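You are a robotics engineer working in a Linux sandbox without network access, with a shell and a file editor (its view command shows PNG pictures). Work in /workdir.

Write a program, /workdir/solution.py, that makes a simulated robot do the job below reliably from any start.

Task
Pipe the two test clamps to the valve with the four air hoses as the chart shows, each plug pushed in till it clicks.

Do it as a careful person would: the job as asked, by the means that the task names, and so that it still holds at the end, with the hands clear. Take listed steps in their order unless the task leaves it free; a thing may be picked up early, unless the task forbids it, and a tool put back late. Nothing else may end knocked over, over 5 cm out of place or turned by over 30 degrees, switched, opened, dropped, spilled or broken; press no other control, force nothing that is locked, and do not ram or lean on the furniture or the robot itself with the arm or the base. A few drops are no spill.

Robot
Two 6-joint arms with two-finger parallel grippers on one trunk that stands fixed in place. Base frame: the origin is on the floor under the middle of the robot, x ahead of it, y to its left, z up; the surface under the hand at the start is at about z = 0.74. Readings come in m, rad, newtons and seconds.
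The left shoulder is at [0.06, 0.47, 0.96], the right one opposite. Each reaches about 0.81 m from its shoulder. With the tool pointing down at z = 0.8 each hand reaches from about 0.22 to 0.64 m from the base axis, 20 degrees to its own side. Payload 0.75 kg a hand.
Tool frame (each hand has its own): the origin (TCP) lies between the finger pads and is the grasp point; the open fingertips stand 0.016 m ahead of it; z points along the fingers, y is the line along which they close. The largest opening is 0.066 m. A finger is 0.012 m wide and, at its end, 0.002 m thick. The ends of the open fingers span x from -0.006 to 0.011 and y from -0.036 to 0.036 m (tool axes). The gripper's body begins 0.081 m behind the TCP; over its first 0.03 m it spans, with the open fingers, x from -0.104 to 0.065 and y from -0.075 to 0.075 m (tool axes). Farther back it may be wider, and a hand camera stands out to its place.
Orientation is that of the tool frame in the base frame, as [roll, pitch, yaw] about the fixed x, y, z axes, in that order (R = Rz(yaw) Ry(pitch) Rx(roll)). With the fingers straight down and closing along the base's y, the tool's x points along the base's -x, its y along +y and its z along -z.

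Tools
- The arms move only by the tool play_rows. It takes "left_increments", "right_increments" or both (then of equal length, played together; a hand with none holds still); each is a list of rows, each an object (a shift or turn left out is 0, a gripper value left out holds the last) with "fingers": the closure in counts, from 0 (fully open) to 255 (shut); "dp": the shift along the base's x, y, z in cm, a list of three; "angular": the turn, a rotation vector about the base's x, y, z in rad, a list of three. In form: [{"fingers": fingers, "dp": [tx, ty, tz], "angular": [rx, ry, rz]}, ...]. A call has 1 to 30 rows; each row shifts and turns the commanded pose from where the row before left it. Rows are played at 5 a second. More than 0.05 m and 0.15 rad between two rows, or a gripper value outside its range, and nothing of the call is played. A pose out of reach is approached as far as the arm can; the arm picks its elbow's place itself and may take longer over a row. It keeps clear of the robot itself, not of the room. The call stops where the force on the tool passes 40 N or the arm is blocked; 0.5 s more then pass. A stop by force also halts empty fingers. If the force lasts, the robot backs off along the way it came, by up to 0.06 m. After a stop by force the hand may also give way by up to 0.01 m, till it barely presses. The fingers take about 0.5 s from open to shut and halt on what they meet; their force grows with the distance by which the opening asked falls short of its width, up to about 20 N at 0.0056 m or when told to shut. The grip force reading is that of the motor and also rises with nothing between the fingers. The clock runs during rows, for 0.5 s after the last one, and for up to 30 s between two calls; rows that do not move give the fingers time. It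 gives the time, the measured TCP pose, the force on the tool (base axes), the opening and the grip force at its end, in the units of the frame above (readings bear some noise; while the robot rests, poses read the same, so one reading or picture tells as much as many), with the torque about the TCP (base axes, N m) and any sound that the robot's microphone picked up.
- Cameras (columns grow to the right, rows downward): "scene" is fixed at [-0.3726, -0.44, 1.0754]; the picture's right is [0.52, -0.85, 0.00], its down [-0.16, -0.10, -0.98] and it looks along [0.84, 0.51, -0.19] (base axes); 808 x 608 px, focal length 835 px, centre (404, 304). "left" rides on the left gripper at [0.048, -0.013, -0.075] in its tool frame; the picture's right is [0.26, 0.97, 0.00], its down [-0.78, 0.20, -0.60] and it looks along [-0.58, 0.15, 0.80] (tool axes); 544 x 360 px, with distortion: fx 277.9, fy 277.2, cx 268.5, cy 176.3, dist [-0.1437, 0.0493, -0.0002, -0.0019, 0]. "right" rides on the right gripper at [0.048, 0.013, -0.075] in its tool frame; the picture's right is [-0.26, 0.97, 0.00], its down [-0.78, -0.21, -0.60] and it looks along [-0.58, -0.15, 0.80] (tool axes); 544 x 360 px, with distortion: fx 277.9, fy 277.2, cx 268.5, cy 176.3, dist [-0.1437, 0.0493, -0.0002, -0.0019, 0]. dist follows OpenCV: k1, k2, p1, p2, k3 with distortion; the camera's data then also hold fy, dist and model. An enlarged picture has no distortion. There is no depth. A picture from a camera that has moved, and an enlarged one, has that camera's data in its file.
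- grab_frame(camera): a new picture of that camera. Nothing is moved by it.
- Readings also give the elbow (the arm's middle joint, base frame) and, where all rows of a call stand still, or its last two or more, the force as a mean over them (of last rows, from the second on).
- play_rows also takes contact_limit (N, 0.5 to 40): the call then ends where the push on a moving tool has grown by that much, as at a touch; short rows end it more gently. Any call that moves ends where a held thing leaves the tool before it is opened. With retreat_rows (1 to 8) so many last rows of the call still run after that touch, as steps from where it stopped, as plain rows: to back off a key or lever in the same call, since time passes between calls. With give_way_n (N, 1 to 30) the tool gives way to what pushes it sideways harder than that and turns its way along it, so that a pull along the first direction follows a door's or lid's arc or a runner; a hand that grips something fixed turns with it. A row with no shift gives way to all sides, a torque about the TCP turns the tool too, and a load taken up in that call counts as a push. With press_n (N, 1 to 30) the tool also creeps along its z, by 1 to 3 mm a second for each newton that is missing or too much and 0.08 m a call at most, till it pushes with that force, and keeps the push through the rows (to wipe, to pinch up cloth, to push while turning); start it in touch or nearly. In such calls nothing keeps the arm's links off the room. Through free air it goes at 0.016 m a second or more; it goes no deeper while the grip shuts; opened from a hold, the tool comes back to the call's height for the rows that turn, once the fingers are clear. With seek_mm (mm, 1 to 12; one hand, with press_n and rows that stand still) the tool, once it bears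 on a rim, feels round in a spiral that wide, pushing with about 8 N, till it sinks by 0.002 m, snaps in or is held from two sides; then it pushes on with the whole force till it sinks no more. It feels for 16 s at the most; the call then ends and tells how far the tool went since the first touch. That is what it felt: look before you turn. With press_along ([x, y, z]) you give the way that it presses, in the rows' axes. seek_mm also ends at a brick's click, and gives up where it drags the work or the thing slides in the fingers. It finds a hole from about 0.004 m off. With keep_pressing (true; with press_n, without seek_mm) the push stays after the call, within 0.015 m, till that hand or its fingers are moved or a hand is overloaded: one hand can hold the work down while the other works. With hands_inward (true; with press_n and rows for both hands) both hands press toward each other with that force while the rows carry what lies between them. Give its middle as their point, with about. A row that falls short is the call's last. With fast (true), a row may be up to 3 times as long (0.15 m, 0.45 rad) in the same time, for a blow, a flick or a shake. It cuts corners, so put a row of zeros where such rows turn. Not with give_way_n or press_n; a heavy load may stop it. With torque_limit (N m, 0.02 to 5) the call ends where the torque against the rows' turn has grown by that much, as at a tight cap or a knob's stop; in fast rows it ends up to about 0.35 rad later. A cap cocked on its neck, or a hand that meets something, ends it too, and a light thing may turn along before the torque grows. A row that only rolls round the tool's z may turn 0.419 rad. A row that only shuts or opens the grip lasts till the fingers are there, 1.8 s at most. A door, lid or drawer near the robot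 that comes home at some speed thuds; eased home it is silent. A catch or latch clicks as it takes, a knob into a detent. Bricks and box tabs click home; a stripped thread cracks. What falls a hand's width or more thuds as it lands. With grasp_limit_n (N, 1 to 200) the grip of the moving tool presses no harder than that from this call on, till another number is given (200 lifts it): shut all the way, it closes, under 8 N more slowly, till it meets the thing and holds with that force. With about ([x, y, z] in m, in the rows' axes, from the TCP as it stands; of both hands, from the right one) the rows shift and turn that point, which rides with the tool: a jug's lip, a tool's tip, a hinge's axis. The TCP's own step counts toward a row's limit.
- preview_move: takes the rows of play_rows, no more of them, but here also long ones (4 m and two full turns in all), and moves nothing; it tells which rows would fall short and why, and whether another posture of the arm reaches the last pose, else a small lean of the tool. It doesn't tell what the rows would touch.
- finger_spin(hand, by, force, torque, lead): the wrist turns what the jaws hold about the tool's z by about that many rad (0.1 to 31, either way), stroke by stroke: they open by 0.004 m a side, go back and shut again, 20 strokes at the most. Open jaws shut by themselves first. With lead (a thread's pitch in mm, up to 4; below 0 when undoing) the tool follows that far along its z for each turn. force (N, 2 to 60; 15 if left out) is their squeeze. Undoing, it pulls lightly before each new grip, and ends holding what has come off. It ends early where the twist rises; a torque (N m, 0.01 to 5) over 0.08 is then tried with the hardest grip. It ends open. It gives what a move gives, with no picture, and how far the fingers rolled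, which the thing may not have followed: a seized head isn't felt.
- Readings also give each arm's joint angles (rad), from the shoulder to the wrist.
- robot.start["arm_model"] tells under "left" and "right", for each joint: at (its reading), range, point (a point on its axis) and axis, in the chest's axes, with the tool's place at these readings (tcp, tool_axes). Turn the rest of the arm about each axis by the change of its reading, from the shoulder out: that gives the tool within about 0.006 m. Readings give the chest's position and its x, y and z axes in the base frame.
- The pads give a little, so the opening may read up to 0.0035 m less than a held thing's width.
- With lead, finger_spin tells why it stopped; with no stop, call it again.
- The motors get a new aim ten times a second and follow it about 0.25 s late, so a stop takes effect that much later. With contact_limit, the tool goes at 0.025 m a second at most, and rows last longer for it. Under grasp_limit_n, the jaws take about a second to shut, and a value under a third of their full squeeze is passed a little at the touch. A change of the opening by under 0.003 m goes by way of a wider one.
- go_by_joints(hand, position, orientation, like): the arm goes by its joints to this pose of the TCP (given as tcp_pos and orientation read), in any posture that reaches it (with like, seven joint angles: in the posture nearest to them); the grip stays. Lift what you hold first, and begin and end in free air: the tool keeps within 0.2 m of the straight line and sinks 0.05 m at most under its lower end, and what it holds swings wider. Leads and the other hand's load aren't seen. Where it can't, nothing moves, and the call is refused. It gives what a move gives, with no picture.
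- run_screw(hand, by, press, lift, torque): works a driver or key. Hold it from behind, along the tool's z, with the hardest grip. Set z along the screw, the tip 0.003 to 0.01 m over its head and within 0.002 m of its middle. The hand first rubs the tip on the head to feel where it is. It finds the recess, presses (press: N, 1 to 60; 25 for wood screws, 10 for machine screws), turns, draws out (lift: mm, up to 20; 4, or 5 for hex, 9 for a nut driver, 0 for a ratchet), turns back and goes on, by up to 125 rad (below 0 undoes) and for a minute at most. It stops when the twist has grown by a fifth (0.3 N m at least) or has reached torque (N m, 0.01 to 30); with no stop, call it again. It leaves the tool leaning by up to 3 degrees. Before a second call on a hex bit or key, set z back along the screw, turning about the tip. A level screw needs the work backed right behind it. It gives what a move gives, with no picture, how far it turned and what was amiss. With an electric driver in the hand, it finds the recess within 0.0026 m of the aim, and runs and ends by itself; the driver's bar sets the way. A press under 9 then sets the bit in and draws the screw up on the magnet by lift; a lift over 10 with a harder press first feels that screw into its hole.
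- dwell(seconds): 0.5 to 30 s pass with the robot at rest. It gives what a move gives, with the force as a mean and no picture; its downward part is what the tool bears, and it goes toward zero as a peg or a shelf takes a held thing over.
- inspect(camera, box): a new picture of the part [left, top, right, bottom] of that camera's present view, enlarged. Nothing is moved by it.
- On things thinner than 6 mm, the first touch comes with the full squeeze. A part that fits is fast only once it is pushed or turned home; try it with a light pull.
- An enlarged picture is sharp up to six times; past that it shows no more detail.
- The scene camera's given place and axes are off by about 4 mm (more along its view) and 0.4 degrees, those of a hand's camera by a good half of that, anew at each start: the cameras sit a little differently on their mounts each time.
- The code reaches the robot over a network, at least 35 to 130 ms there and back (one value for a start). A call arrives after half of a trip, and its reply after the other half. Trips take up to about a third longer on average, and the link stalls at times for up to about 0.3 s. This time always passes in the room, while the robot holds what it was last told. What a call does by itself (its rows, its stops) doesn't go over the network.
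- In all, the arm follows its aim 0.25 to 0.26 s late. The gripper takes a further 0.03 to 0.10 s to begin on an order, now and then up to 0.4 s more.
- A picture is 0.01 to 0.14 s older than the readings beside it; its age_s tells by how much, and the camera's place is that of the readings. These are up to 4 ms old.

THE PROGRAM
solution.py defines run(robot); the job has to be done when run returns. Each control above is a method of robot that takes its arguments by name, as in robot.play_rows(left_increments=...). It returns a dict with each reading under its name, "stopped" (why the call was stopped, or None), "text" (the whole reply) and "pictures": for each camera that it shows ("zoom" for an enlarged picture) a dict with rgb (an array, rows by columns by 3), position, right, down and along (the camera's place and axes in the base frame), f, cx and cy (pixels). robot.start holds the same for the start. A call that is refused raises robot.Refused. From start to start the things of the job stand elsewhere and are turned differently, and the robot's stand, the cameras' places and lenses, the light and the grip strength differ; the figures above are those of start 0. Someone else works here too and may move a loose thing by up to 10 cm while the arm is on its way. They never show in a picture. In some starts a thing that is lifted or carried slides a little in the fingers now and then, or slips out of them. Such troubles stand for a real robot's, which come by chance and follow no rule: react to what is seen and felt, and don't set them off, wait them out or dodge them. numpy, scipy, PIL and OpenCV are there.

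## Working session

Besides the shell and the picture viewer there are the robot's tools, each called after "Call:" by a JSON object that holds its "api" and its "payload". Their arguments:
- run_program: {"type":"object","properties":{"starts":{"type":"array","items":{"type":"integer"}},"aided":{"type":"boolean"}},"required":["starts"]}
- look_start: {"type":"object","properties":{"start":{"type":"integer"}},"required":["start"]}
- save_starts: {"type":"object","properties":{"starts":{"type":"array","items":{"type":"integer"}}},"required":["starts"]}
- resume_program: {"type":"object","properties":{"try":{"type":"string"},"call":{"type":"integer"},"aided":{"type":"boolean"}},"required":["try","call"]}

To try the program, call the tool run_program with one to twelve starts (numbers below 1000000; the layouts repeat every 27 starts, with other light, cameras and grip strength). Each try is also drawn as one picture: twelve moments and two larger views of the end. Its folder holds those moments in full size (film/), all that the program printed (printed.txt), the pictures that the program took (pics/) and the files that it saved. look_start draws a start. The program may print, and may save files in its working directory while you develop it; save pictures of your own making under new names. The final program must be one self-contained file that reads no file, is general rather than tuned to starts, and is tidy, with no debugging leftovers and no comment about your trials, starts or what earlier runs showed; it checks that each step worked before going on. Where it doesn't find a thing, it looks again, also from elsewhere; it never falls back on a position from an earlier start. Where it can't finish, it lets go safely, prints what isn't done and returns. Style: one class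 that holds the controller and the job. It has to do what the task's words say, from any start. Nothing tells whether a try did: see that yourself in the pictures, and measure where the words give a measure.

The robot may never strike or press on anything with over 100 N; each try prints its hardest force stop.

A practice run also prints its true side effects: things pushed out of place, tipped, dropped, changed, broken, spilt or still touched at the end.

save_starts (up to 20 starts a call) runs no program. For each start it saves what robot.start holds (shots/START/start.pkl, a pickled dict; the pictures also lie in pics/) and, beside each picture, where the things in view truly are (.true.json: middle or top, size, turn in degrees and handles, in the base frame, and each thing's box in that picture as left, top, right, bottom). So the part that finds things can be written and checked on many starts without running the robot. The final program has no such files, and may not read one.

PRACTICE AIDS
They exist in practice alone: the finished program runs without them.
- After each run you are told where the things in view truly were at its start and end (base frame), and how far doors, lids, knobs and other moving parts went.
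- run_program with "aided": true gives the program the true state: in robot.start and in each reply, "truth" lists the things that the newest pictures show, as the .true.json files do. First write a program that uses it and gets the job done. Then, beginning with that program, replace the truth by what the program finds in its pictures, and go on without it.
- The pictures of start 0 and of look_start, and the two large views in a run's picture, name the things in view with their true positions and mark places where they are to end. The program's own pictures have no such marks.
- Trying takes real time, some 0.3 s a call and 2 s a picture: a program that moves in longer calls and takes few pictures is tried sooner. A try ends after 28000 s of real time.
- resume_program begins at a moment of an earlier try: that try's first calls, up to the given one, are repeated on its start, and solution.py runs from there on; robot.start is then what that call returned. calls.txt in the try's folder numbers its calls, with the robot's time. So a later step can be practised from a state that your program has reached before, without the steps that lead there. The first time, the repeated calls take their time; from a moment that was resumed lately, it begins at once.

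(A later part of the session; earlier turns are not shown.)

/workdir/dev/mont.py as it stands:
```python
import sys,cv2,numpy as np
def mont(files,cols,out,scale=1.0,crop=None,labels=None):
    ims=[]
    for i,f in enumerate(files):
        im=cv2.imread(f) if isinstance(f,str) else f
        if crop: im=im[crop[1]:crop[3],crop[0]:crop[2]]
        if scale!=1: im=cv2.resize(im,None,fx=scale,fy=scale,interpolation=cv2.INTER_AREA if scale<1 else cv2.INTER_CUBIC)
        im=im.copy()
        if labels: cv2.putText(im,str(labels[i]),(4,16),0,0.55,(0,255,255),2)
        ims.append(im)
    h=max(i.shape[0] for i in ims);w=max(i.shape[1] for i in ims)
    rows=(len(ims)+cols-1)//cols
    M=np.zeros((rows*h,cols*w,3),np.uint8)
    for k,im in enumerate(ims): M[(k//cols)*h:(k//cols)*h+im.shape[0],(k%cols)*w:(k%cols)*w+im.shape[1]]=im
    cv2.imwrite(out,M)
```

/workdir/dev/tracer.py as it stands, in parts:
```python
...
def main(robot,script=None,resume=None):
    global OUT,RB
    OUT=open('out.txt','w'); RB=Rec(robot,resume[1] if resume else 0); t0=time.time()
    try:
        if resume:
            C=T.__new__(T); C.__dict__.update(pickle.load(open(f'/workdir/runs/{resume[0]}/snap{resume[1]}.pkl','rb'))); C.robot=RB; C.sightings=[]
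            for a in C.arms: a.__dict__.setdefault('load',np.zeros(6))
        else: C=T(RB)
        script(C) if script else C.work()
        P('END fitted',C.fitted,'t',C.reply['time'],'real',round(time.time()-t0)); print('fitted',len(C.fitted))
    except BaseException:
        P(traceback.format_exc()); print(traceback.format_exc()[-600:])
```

Call:
{"api": "run_program", "payload": {"starts": [0,1,2,3], "aided": true}}

```text
start 0: the program ran to its end; ended at 206 s after 180 calls; force stops 0; side effects: rig red a on the floor; rig red b on the floor; picture: runs/015_start0/film.png
truly, at the start (base frame, m): blue air hose middle [0.446, 0.097, 0.746]; blue hose plug middle [0.424, 0.334, 0.747], turned 7.0 degrees; blue hose plug middle [0.475, -0.14, 0.747], turned -176.0 degrees; black air hose middle [0.389, -0.012, 0.743]; black hose plug middle [0.372, 0.224, 0.747], turned -2.0 degrees; black hose plug middle [0.449, -0.241, 0.747], turned -166.0 degrees; green air hose middle [0.428, 0.107, 0.745]; green hose plug middle [0.441, 0.345, 0.747], turned 5.0 degrees; green hose plug middle [0.393, -0.129, 0.748], turned 166.0 degrees; red air hose middle [0.3, -0.13, 0.743]; red hose plug middle [0.329, -0.366, 0.747], turned -174.0 degrees
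truly, at the end (base frame, m): blue air hose middle [0.445, 0.096, 0.746]; blue hose plug middle [0.424, 0.333, 0.748], turned 6.0 degrees; blue hose plug middle [0.475, -0.14, 0.748], turned -176.0 degrees; black air hose middle [0.364, 0.053, 0.752]; black hose plug middle [0.469, 0.205, 0.78], turned -90.0 degrees; black hose plug middle [0.404, -0.167, 0.748], turned -162.0 degrees; green air hose middle [0.423, 0.111, 0.744]; green hose plug middle [0.446, 0.348, 0.748], turned 2.0 degrees; green hose plug middle [0.372, -0.121, 0.748], turned 159.0 degrees
Setback: the red plug does not click into BELT SHUT.
Setback: no hold on the blue hose where it was seen.
Setback: skip.
fitted 1

start 1: the program ran to its end; ended at 121 s after 103 calls; force stops 0; side effects: none; picture: runs/015_start1/film.png
truly, at the start (base frame, m): blue air hose middle [0.463, 0.145, 0.743]; blue hose plug middle [0.454, 0.383, 0.747], turned 4.0 degrees; blue hose plug middle [0.483, -0.092, 0.747], turned -176.0 degrees; black air hose middle [0.42, -0.08, 0.743]; black hose plug middle [0.425, 0.158, 0.747], turned 0.0 degrees; black hose plug middle [0.426, -0.318, 0.747], turned -180.0 degrees; green air hose middle [0.375, 0.213, 0.743]; green hose plug middle [0.374, 0.451, 0.747], turned 2.0 degrees; green hose plug middle [0.388, -0.024, 0.747], turned -178.0 degrees; red air hose middle [0.364, 0.012, 0.743]; red hose plug middle [0.351, 0.25, 0.747], turned 5.0 degrees; red hose plug middle [0.388, -0.225, 0.747], turned -176.0 degrees
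truly, at the end (base frame, m): blue air hose middle [0.463, 0.145, 0.743]; blue hose plug middle [0.454, 0.383, 0.747], turned 4.0 degrees; blue hose plug middle [0.483, -0.092, 0.747], turned -176.0 degrees; black air hose middle [0.384, 0.107, 0.752]; black hose plug middle [0.52, 0.255, 0.779], turned -90.0 degrees; black hose plug middle [0.365, -0.119, 0.747], turned -175.0 degrees; green air hose middle [0.373, 0.237, 0.743]; green hose plug middle [0.374, 0.475, 0.748], turned 2.0 degrees; green hose plug middle [0.377, -0.001, 0.748], turned 178.0 degrees; red air hose middle [0.327, 0.108, 0.743]; red hose plug middle [0.358, 0.342, 0.748], turned -11.0 degrees; red hose plug middle [0.351, -0.125, 0.747], turned -167.0 degrees
Setback: skip.
Setback: the right arm was stopped: stopped in row 3 (right hand): the arm was blocked (upper arm on something outside); the commanded pose is now the measured one.
Setback: skip.
fitted 1

start 2: the program ran to its end; ended at 308 s after 289 calls; force stops 0; side effects: rig red a on the floor; rig red b on the floor; picture: runs/015_start2/film.png
truly, at the start (base frame, m): blue air hose middle [0.46, -0.048, 0.743]; blue hose plug middle [0.462, 0.19, 0.747], turned 1.0 degrees; blue hose plug middle [0.468, -0.286, 0.747], turned -179.0 degrees; black air hose middle [0.403, -0.021, 0.743]; black hose plug middle [0.416, 0.217, 0.747], turned -2.0 degrees; black hose plug middle [0.403, -0.259, 0.747], turned 178.0 degrees; green air hose middle [0.365, 0.105, 0.743]; green hose plug middle [0.382, 0.342, 0.747], turned -3.0 degrees; green hose plug middle [0.359, -0.133, 0.747], turned 177.0 degrees; red air hose middle [0.322, -0.042, 0.743]; red hose plug middle [0.331, 0.196, 0.747],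 turned -1.0 degrees; red hose plug middle [0.324, -0.28, 0.747], turned 179.0 degrees
truly, at the end (base frame, m): blue air hose middle [0.414, -0.107, 0.752]; blue hose plug middle [0.52, 0.035, 0.779], turned -90.0 degrees; blue hose plug middle [0.493, -0.303, 0.748], turned -139.0 degrees; black air hose middle [0.369, 0.072, 0.753]; black hose plug middle [0.515, 0.204, 0.779], turned -89.0 degrees; black hose plug middle [0.346, -0.15, 0.748], turned -179.0 degrees; green air hose middle [0.356, 0.105, 0.743]; green hose plug middle [0.382, 0.342, 0.748], turned -3.0 degrees; green hose plug middle [0.33, -0.132, 0.747], turned 173.0 degrees; red air hose middle [0.264, -0.326, 0.007]; red hose plug middle [0.382, -0.207, 0.008], turned -5.0 degrees
Setback: the red plug does not click into BELT SHUT.
Setback: skip.
fitted 2

start 3: the program ran to its end; ended at 236 s after 232 calls; force stops 0; side effects: none; picture: runs/015_start3/film.png
truly, at the start (base frame, m): blue air hose middle [0.451, 0.098, 0.743]; blue hose plug middle [0.453, 0.336, 0.747], turned 1.0 degrees; blue hose plug middle [0.46, -0.14, 0.747], turned -179.0 degrees; black air hose middle [0.434, -0.096, 0.743]; black hose plug middle [0.421, 0.142, 0.747], turned 4.0 degrees; black hose plug middle [0.458, -0.333, 0.747], turned -176.0 degrees; green air hose middle [0.492, 0.038, 0.743]; green hose plug middle [0.504, 0.276, 0.747], turned -2.0 degrees; green hose plug middle [0.491, -0.2, 0.747], turned 178.0 degrees; red air hose middle [0.317, -0.069, 0.743]; red hose plug middle [0.311, 0.169, 0.747], turned 3.0 degrees; red hose plug middle [0.334, -0.307, 0.747], turned -177.0 degrees
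truly, at the end (base frame, m): blue air hose middle [0.373, -0.081, 0.753]; blue hose plug middle [0.521, 0.036, 0.78], turned -92.0 degrees; blue hose plug middle [0.385, -0.292, 0.748], turned -162.0 degrees; black air hose middle [0.375, 0.053, 0.754]; black hose plug middle [0.517, 0.204, 0.78], turned -88.0 degrees; black hose plug middle [0.32, -0.173, 0.748], turned 169.0 degrees; green air hose middle [0.492, 0.038, 0.743]; green hose plug middle [0.504, 0.276, 0.747], turned -2.0 degrees; green hose plug middle [0.491, -0.2, 0.747], turned 178.0 degrees; red air hose middle [0.352, -0.065, 0.755]; red hose plug middle [0.296, 0.151, 0.748], turned 1.0 degrees; red hose plug middle [0.521, -0.185, 0.78], turned -90.0 degrees
Setback: skip.
fitted 3
```

```bash
cd /workdir && cat > dev/lg.py <<'E'
import sys,glob,re
# compact log: lg.py run [from to] [v]
for run in sorted(glob.glob('/workdir/runs/'+sys.argv[1]+'*' if '_' not in sys.argv[1] else '/workdir/runs/'+sys.argv[1])):
    print('==',run.split('/')[-1]); a,b=(int(sys.argv[2]),int(sys.argv[3])) if len(sys.argv)>3 else (0,99999); verbose='v' in sys.argv[2:]; last=None; n=0
    for l in open(run+'/out.txt'):
        m=re.match(r'\[(\d+)\]',l); n=int(m.group(1)) if m else n
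        if not a<=n<=b: continue
        l=re.sub(r' +',' ',l.rstrip().replace('array(','').replace('np.complex64','')).replace('[ ','[').replace(' ]',']').replace('. ',' ').replace('.]',']').replace(']),','],').replace('.,',',')
        if not verbose:
            if re.match(r'\[\d+\] \[',l): last=l; continue
            if ' scene ' in l or 'down in' in l: continue
            if last and ('HEARD' in l or 'pushed' in l): print(last); last=None
        print(l[:200])
E
python3 dev/lg.py 015_start0; python3 dev/lg.py 015_start0 55 80 v;  python3 dev/lg.py 015_start1 70 110
```

```text
== 015_start0
[28] rig [482.2 7.7 740] 0.0 edge -0.257 [[1.3, -0.1, 0.2, -1.7, -1.2, -1.7], [0 , -0.4, 0.3, 0.6, 0 , 3.3])] [(0.06-0.16j), (0.01-0.14j)]
[28] ATTEMPT direct ['left', 'black', 'SILL OPEN'] t 50
[32] take left 0.0075 [-117.1 205.6 17.1 84 20 0] cost 0.0
[36] close [-109.2 208.5 17.1 87.6 20 0] open 25 cost 2.0
[48] taken err [1.5 -3.2 2.6 -0.2 -0.3 -0.4] gap 13.7
[52] held [1.4 -0 9.8 20.7 -0.8] port [0.4 194.2 40.2] pose [-56.9 191.4 49.7 -0.5 20.3 -0.6] gap 13.7 1.8
[56] held [1.1 -0.3 10.1 21.3 -0.4] port [0.4 194.1 40.3] pose [-45.7 194 49.5 0.1 20.9 -0.2] gap 13.7 1.8
[59] push from [-4.8 0.5 0.3 0.1 0.1 0.2] mouth [-34.3 194.6 50.1 0 21.3 0] F [-5 3.1 1]
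[71] [11.1 0.1 -0.2 -0.2 -0.5 -0.1] F [-20.3 3.6 3.5] gap 13.7
[72] HEARD heard: snap
[72] [15.1 -0.1 0.7 -0.1 -0.2 -0.1] F [-16.4 0.7 -1.6] gap 13.9
[72] pushed True
[73] pull (0,) back -0.0 F [11.2 -7.6 -5.7]
[74] pull (8,) back 1.5 F [16.1 -6.5 -5.6]
[75] pull (0,) back 0.4 F [11.2 -7 -4.5]
[75] let go left [-21.1 195.4 51.1 -1.1 20.6 -0.1] gap 13.9
[79] ATTEMPT direct ['right', 'red', 'BELT SHUT'] t 100
[81] take right 0.0075 [-160.1 -368.6 17.1 -84 20 0] cost 0.0
[85] close [-157.1 -366.1 17.1 -83.9 20 0] open 25 cost 2.0
[97] taken err [2.3 2.8 4.7 0.8 -0 0.8] gap 13.7
[101] held [3.2 -1.5 10 20 0.4] port [0.4 -193.5 40.5] pose [-57.6 -193.3 50.8 0.3 20 0.7] gap 13.7 1.4
[105] held [3.3 -1.4 9.7 19.5 0.4] port [0.2 -193.5 40.3] pose [-44 -192.3 51.1 0.2 20 0] gap 13.7 1.4
[108] push from [-3.7 0.4 -0.5 -0 -0.1 0.1] mouth [-31.9 -192.3 50.6 0 19.5 0] F [-4.3 -4.6 0.9]
[121] [-2.8 -0.6 -1 0.4 -0.4 -0.3] F [-16.5 -2.9 2.6] gap 13.7
[121] pushed False
[122] pull (0,) back 1.0 F [4.2 3.4 -2.8]
[125] held [3.5 -1.5 9.8 19.9 0.3] port [-0.2 -193.3 40.7] pose [-57.9 -191.6 49.1 0.2 19.4 -0.3] gap 13.7 1.5
[129] held [3.4 -1.4 10 18.8 0.6] port [0.7 -193.2 40.5] pose [-44.5 -193.4 51.2 -0.3 20 -0.1] gap 13.7 1.4
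[132] push from [-4 0.3 -0.2 0.1 -0 0.1] mouth [-31.3 -192.1 51.1 0 18.8 0] F [-4.6 -3.2 1.4]
[134] [-3.2 0.8 -0.8 0.2 -0.3 -0.3] F [-15.6 -4.5 4] gap 13.7
[134] pushed False
[135] pull (0,) back 0.7 F [3.7 3.2 -2.3]
[138] held [3.4 -1.4 9.9 19.4 0.4] port [0.4 -193.5 40.5] pose [-56.9 -192.3 51 0.2 18.9 -0.1] gap 13.7 1.3
[142] held [3.6 -1.4 9.6 19 0.7] port [0.5 -193.4 40.5] pose [-42.9 -191.9 50.4 0.1 19.6 0.1] gap 13.7 1.4
[145] push from [-3.6 0.9 0.2 -0.3 -0.2 0] mouth [-31.3 -192.3 50.8 0 19 0] F [-5.1 -3.5 1.8]
[149] [-3.1 0.8 -1.1 -0.1 -0.3 -0.1] F [-15.9 -4.5 4.2] gap 13.7
[149] pushed False
[150] pull (0,) back 1.3 F [2.6 1.1 -2.9]
[150] RECOVER RuntimeError('the red plug does not click into BELT SHUT')
[152] let go right [-155.2 -361.1 30.3 -82.7 21.4 0.9] gap 13.7
[153] HEARD heard: thud, thud
[157] ATTEMPT direct ['left', 'blue', 'B1'] t 176
[163] take left 0.0075 [-62.1 315.5 17.1 96 20 0] cost 1.0
[167] RECOVER RuntimeError('no hold on the blue hose where it was seen')
[167] let go left [-65.4 301.3 64 96.2 21 0.9] gap 27.1
[173] ATTEMPT direct ['right', 'green', 'A2'] t 198
[178] RECOVER RuntimeError('skip')
[180] END fitted [('black', 'SILL OPEN')] t 205.8 real 329
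== 015_start0
[56] held [1.1 -0.3 10.1 21.3 -0.4] port [0.4 194.1 40.3] pose [-45.7 194 49.5 0.1 20.9 -0.2] gap 13.7 1.8
[59] push from [-4.8 0.5 0.3 0.1 0.1 0.2] mouth [-34.3 194.6 50.1 0 21.3 0] F [-5 3.1 1]
[60] [-3.2 2.1 -0.5 0.3 -0.2 0.1] F [-3.1 3.1 2.5] gap 13.7
[61] [-1.6 1 -0.6 0.2 -0.1 0.1] F [-4.7 3.3 1.2] gap 13.7
[62] [0.9 0.3 0.5 -0.2 0 -0] F [-4.4 2.8 1.4] gap 13.7
[63] [2.8 0.1 0.1 -0.4 0 -0] F [-4.9 3.3 1.4] gap 13.7
[64] [4.5 0 0.3 -0.3 -0.1 -0] F [-8.4 4.6 2.1] gap 13.7
[65] [7.9 -0.1 0.3 0 -0.2 -0.1] F [-8.8 2.6 0.7] gap 13.7
[66] [9.6 -0.4 0.5 0.1 -0.5 0.1] F [-12.8 4.1 2.6] gap 13.7
[67] [10.5 -0.2 0.4 0.1 -0.5 -0] F [-12.1 -0.5 3.8] gap 13.7
[68] [10.6 -0.1 -0 -0.2 -0.5 0.2] F [-15.3 0.8 5.4] gap 13.7
[69] [10.9 0 -0.1 -0.3 -0.6 0.2] F [-13.4 -1.6 4.9] gap 13.7
[70] [11 0.2 -0.1 -0.2 -0.5 0] F [-14 -1.6 5.6] gap 13.7
[71] [11.1 0.1 -0.2 -0.2 -0.5 -0.1] F [-20.3 3.6 3.5] gap 13.7
[72] HEARD heard: snap
[72] [15.1 -0.1 0.7 -0.1 -0.2 -0.1] F [-16.4 0.7 -1.6] gap 13.9
[72] pushed True
[73] pull (0,) back -0.0 F [11.2 -7.6 -5.7]
[74] pull (8,) back 1.5 F [16.1 -6.5 -5.6]
[75] pull (0,) back 0.4 F [11.2 -7 -4.5]
[75] let go left [-21.1 195.4 51.1 -1.1 20.6 -0.1] gap 13.9
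[79] ATTEMPT direct ['right', 'red', 'BELT SHUT'] t 100
== 015_start1
[74] [9.9 -0.3 0.9 -0.4 -0.3 0] F [-22.3 2.2 3.3] gap 13.5
[75] HEARD heard: snap
[75] [13.5 -0.3 0.8 -0.1 -0.1 0.3] F [-24.6 0.8 1.4] gap 13.5
[75] pushed True
[76] pull (0,) back 0.4 F [4.6 -2.6 -2.6]
[77] pull (8,) back 0.3 F [16.4 -5.4 -3.1]
[78] pull (0,) back 0.0 F [13 -5.8 -6.4]
[78] let go left [-19 195.4 52.9 -0.8 21.3 0.6] gap 13.5
[82] ATTEMPT direct ['right', 'red', 'BELT SHUT'] t 99
[88] RECOVER RuntimeError('skip')
[90] ATTEMPT direct ['left', 'blue', 'B1'] t 110
[93] STOPPED stopped in row 3 (right hand): the arm was blocked (upper arm on something outside); the commanded pose is now the measured one
[93] RECOVER RuntimeError('the right arm was stopped: stopped in row 3 (right hand): the arm was blocked (upper arm on something outside); the commanded pose is now the measured one')
[95] ATTEMPT direct ['right', 'green', 'A2'] t 114
[101] RECOVER RuntimeError('skip')
[103] END fitted [('black', 'SILL OPEN')] t 121.0 real 165
```

View /workdir/runs/015_start0/film.png

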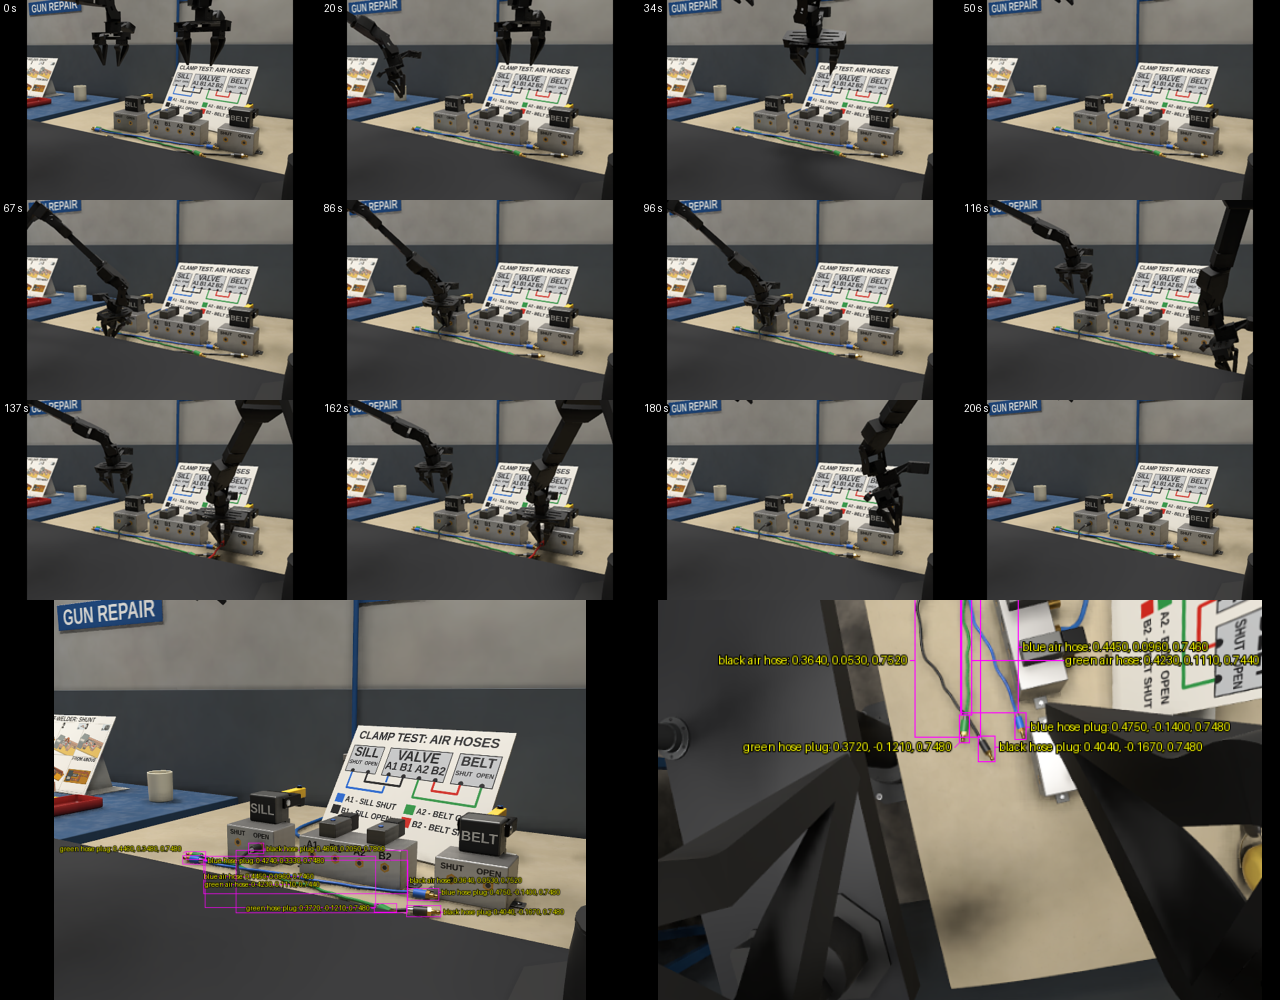

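```bash
cd /workdir && python3 dev/lg.py 015_start0 108 122 v; python3 dev/lg.py 015_start2 | grep -v "pull\|let go\| close\|take"; python3 dev/lg.py 015_start3 | grep -v "pull\|let go\| close\|take"; python3 - <<'E'
import sys; sys.path.insert(0,'/workdir/dev')
from mont import mont
import glob,cv2
f=['runs/015_start0/v0105_fit.jpg','runs/015_start0/v0142_fit.jpg']+[cv2.resize(cv2.imread(x)[250:,400:],(544,358)) for x in sorted(glob.glob('runs/015_start0/film/*'))[8:10]]
g=sorted(glob.glob('runs/015_start2/v*fit.jpg'));print(g[4:9]); f+=g[5:7]
mont(f,3,'tmp/p1.png')
E
```

```text
== 015_start0
[108] push from [-3.7 0.4 -0.5 -0 -0.1 0.1] mouth [-31.9 -192.3 50.6 0 19.5 0] F [-4.3 -4.6 0.9]
[109] [-3.4 0.7 -0.9 0 -0.3 -0.1] F [-7.6 -3.5 2.3] gap 13.7
[110] [-3.3 0.5 -0.8 0 -0.4 -0.1] F [-8.6 -0.7 -4.3] gap 13.7
[111] [-3.2 0.3 -0.5 -0 -0.4 -0.2] F [-11.1 -0.6 -5.6] gap 13.7
[112] [-3 0.2 -0.5 -0 -0.4 -0.2] F [-7 5.2 -5.3] gap 13.7
[113] [-3.2 0.2 -0.4 0.2 -0.2 -0.3] F [0.7 4.6 -1.8] gap 13.7
[114] [-3.4 0.2 -0.3 0.1 -0.2 -0.3] F [-4 1.3 -3.2] gap 13.7
[115] [-3.2 0.3 -0.3 0.1 -0.4 -0.2] F [-6.1 -2.2 -1.2] gap 13.7
[116] [-3.3 0.3 -0.2 0.1 -0.5 -0.2] F [-6.1 -1.2 -0.8] gap 13.7
[117] [-3.3 0 -0.5 0.2 -0.4 -0.2] F [0.5 3 0.3] gap 13.7
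[118] [-3.3 -0.2 -0.4 -0.2 -0.4 -0.2] F [-8.1 -1 0] gap 13.7
[119] [-3.1 -0.3 -0.3 -0 -0.6 -0.2] F [-13.9 -5.4 0.1] gap 13.7
[120] [-2.8 -0.5 -0.9 0.3 -0.4 -0.2] F [-12.1 3.8 2.7] gap 13.7
[121] [-2.8 -0.6 -1 0.4 -0.4 -0.3] F [-16.5 -2.9 2.6] gap 13.7
[121] pushed False
[122] pull (0,) back 1.0 F [4.2 3.4 -2.8]
== 015_start2
[28] rig [526.8 12 740.6] 0.5 edge -0.25 [[-0.5, -0.1, 0.2, 1.4, 2 , 2.5], [1.4, 0.5, -1.2, -2.9, 1.6, 2.9])] [(0.1-0.17j), (0.09-0.17j)]
[28] ATTEMPT direct ['left', 'black', 'SILL OPEN'] t 50
[53] held [3.3 2.1 9.6 20.2 0.3] port [0.1 195.8 40.5] pose [-56.7 192.4 50.4 -0.5 20 -0.5] gap 13.5 1.7
[57] held [2.9 2.1 9.9 21.3 0.4] port [0.5 195.7 40.5] pose [-43.7 194.1 50.2 -0 20.3 0] gap 13.5 1.5
[60] push from [-3 -1.6 0.7 -0.1 0.2 -0.2] mouth [-32.4 193.4 50.7 0 21.3 0] F [-4.6 3.4 1.5]
[68] [11.5 -0.1 -0.4 0.1 -0.3 -0.1] F [-17.4 5.3 4.8] gap 13.5
[69] HEARD heard: snap
[69] [13.9 0.4 -0.4 0.2 -0 -0.1] F [-14.6 0.3 0.6] gap 13.5
[69] pushed True
[76] ATTEMPT direct ['right', 'red', 'BELT SHUT'] t 98
[101] held [2.8 2.1 9.8 20.4 0.3] port [-0.2 -194.4 41.3] pose [-57.6 -192.8 49.4 0.4 20.2 1] gap 13.8 1.4
[105] held [2.6 2.1 10.1 19.9 0.7] port [-0.2 -194.5 41] pose [-46 -197 50.3 0 20.3 0.1] gap 13.8 1.3
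[108] push from [-4.4 -0.4 -0.7 0.1 -0.1 -0.2] mouth [-33.1 -197 51.4 0 19.9 0] F [-5.6 -2.4 0.7]
[138] [7.2 0.9 -0.3 -0.1 -0.3 -0.1] F [-5.3 -0.6 3.2] gap 13.8
[138] pushed False
[142] held [2.2 2.1 9.9 19.5 0.3] port [-0.2 -194.7 41.3] pose [-58.4 -196.8 52.6 -0.1 20 0.2] gap 13.8 1.3
[146] held [2.4 2.1 9.9 17.8 0.6] port [0.1 -194.5 41.1] pose [-45.9 -196.7 50.6 -0 19.4 0.3] gap 13.8 1.3
[149] push from [-4 -0.3 -0.4 -0.4 -0.1 -0.2] mouth [-32.7 -196.9 51.3 0 17.8 0] F [-5.9 -3.2 0.3]
[179] [7 0.5 0.1 0.6 -0.5 -0.3] F [3.7 6.1 -5] gap 13.8
[179] pushed False
[183] held [1.9 2.1 9.8 17.7 0.5] port [0 -194.7 41.2] pose [-57.9 -196.9 52.5 0.1 17.9 0.2] gap 13.8 1.8
[187] held [2 2 9.5 18.8 0.1] port [0.2 -194.5 41.1] pose [-45 -196.6 51.8 0 17.7 0] gap 13.8 1.5
[190] push from [-3.9 -0.2 0.8 -0.1 0.3 -0] mouth [-33 -196.6 50.7 0 18.8 0] F [-5.6 -3.1 1.3]
[220] [9 0.7 -0.3 -0 -0.2 0.3] F [-3.6 -0.1 4.5] gap 13.8
[220] pushed False
[221] RECOVER RuntimeError('the red plug does not click into BELT SHUT')
[225] HEARD heard: thud
[226] HEARD heard: thud
[228] ATTEMPT direct ['left', 'blue', 'B1'] t 244
[254] held [3.2 1.9 10.1 19.6 -0] port [-0.6 25.8 39.8] pose [-56.7 22.4 50.7 -0.5 20.3 -5.9] gap 13.8 1.6
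[258] held [3.3 2 10.1 18.7 -0.1] port [0.1 25.6 39.6] pose [-46.1 24.2 50 -0 19.5 -5.1] gap 13.8 1.2
[261] push from [-4.2 1.1 0.4 0.1 -0.1 0.1] mouth [-32 24.6 50.4 0 18.7 -5] F [-4.5 5.5 1.2]
[274] [11.2 -0 -0.1 -0.2 -0.6 0.1] F [-18.4 8.6 3] gap 13.8
[275] HEARD heard: snap
[275] [12.4 0.3 -0.1 -0.3 -0.7 -0] F [-20.7 5.6 2.8] gap 13.8
[275] pushed True
[282] ATTEMPT direct ['right', 'green', 'A2'] t 300
[287] RECOVER RuntimeError('skip')
[289] END fitted [('black', 'SILL OPEN'), ('blue', 'B1')] t 308.3 real 417
== 015_start3
[28] rig [531.8 5.6 739.9] -0.6 edge -0.246 [[-1 , 0.1, -0.7, 3 , 0.1, 3], [0.1, -0.1, 0.1, -0.2, 0.5, 0.1])] [(0.03-0.17j), (0.09-0.2j)]
[28] ATTEMPT direct ['left', 'black', 'SILL OPEN'] t 48
[53] held [3.9 0.8 9.6 19 0.4] port [-0.6 196.5 41] pose [-55.2 191.4 49.8 -0.2 20 -0.6] gap 13.7 1.6
[57] held [4 0.5 9.5 18.5 0.6] port [-0.6 196.6 41.1] pose [-45.4 195.3 51 0 18.8 0.1] gap 13.7 1.4
[60] push from [-5.2 0.8 -1.4 0.1 -0.4 0] mouth [-31.9 195.7 51.4 0 18.5 0] F [-5 3.1 1.4]
[84] [12.1 1 0.9 -0.4 -0.2 0.1] F [-15.9 0.4 -1.3] gap 13.7
[85] HEARD heard: snap
[85] [13.9 0.9 0.6 -0 -0.2 0.1] F [-16 2.5 -0.2] gap 13.7
[85] pushed True
[92] ATTEMPT direct ['right', 'red', 'BELT SHUT'] t 105
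[117] held [3.2 -1.3 10.5 19.5 0.3] port [0.8 -193.9 40.6] pose [-56.8 -193.8 50.1 0.5 20 0.6] gap 13.7 1.2
[121] held [3.2 -1.2 10.4 19.1 0.5] port [0.3 -193.7 41.2] pose [-44.4 -192.6 51.2 0 19.4 0.1] gap 13.7 1.2
[124] push from [-4.8 0.5 -0.1 -0.1 -0 0.2] mouth [-32 -192.8 52.1 0 19.1 0] F [-4.7 -4.8 0.4]
[131] [11.9 1.2 1.1 0.4 -0.2 -0] F [-16.7 -1.5 0.7] gap 13.7
[132] HEARD heard: snap
[132] [13.9 1.3 1.1 0.3 -0.4 0.1] F [-21.4 -2.8 3.3] gap 13.7
[132] pushed True
[139] ATTEMPT direct ['left', 'blue', 'B1'] t 151
[164] held [2.2 0.7 9.6 20.3 0.1] port [0.1 26.3 41.2] pose [-56.3 24.4 49.3 -0.4 20.4 -10.8] gap 13.7 1.2
[168] held [2.5 0.7 9.3 19.7 -0.1] port [0.3 26.4 40.7] pose [-45.8 28.7 50.5 -0 20.3 -9.8] gap 13.7 1.4
[171] push from [-2.8 -1.6 1.2 -0.1 0.2 -0.2] mouth [-32.6 27.4 50.3 0 19.7 -10] F [-5.7 6.8 0.9]
[201] [4.6 0.8 -0.6 -0.3 -0.5 0.5] F [4.5 -5 -4.4] gap 13.7
[201] pushed False
[205] held [2.1 0.5 9.1 17.1 -0.5] port [0.2 26.3 41.2] pose [-58.9 27.8 50.9 -0 19.3 -9.9] gap 13.7 1.3
[209] held [2.1 0.7 9.3 16.1 -0.8] port [-0 26.5 41] pose [-45 28.5 50.6 0.2 17 -10.2] gap 13.7 1.3
[212] push from [-3.7 0.5 0.2 0.2 -0.1 -0] mouth [-32.7 28 50.5 0 16.1 -10] F [-2.9 2.4 0.6]
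[217] [9 1 1 -0.5 0.1 0.1] F [-18.4 7.3 1.8] gap 13.7
[218] HEARD heard: snap
[218] [13.6 0.7 1.2 -0.5 0.2 0] F [-17.4 1.1 -1.4] gap 13.7
[218] pushed True
[225] ATTEMPT direct ['right', 'green', 'A2'] t 229
[230] RECOVER RuntimeError('skip')
[232] END fitted [('black', 'SILL OPEN'), ('red', 'BELT SHUT'), ('blue', 'B1')] t 236.1 real 330
['runs/015_start2/v0101_fit.jpg', 'runs/015_start2/v0105_fit.jpg', 'runs/015_start2/v0142_fit.jpg', 'runs/015_start2/v0146_fit.jpg', 'runs/015_start2/v0183_fit.jpg']
```

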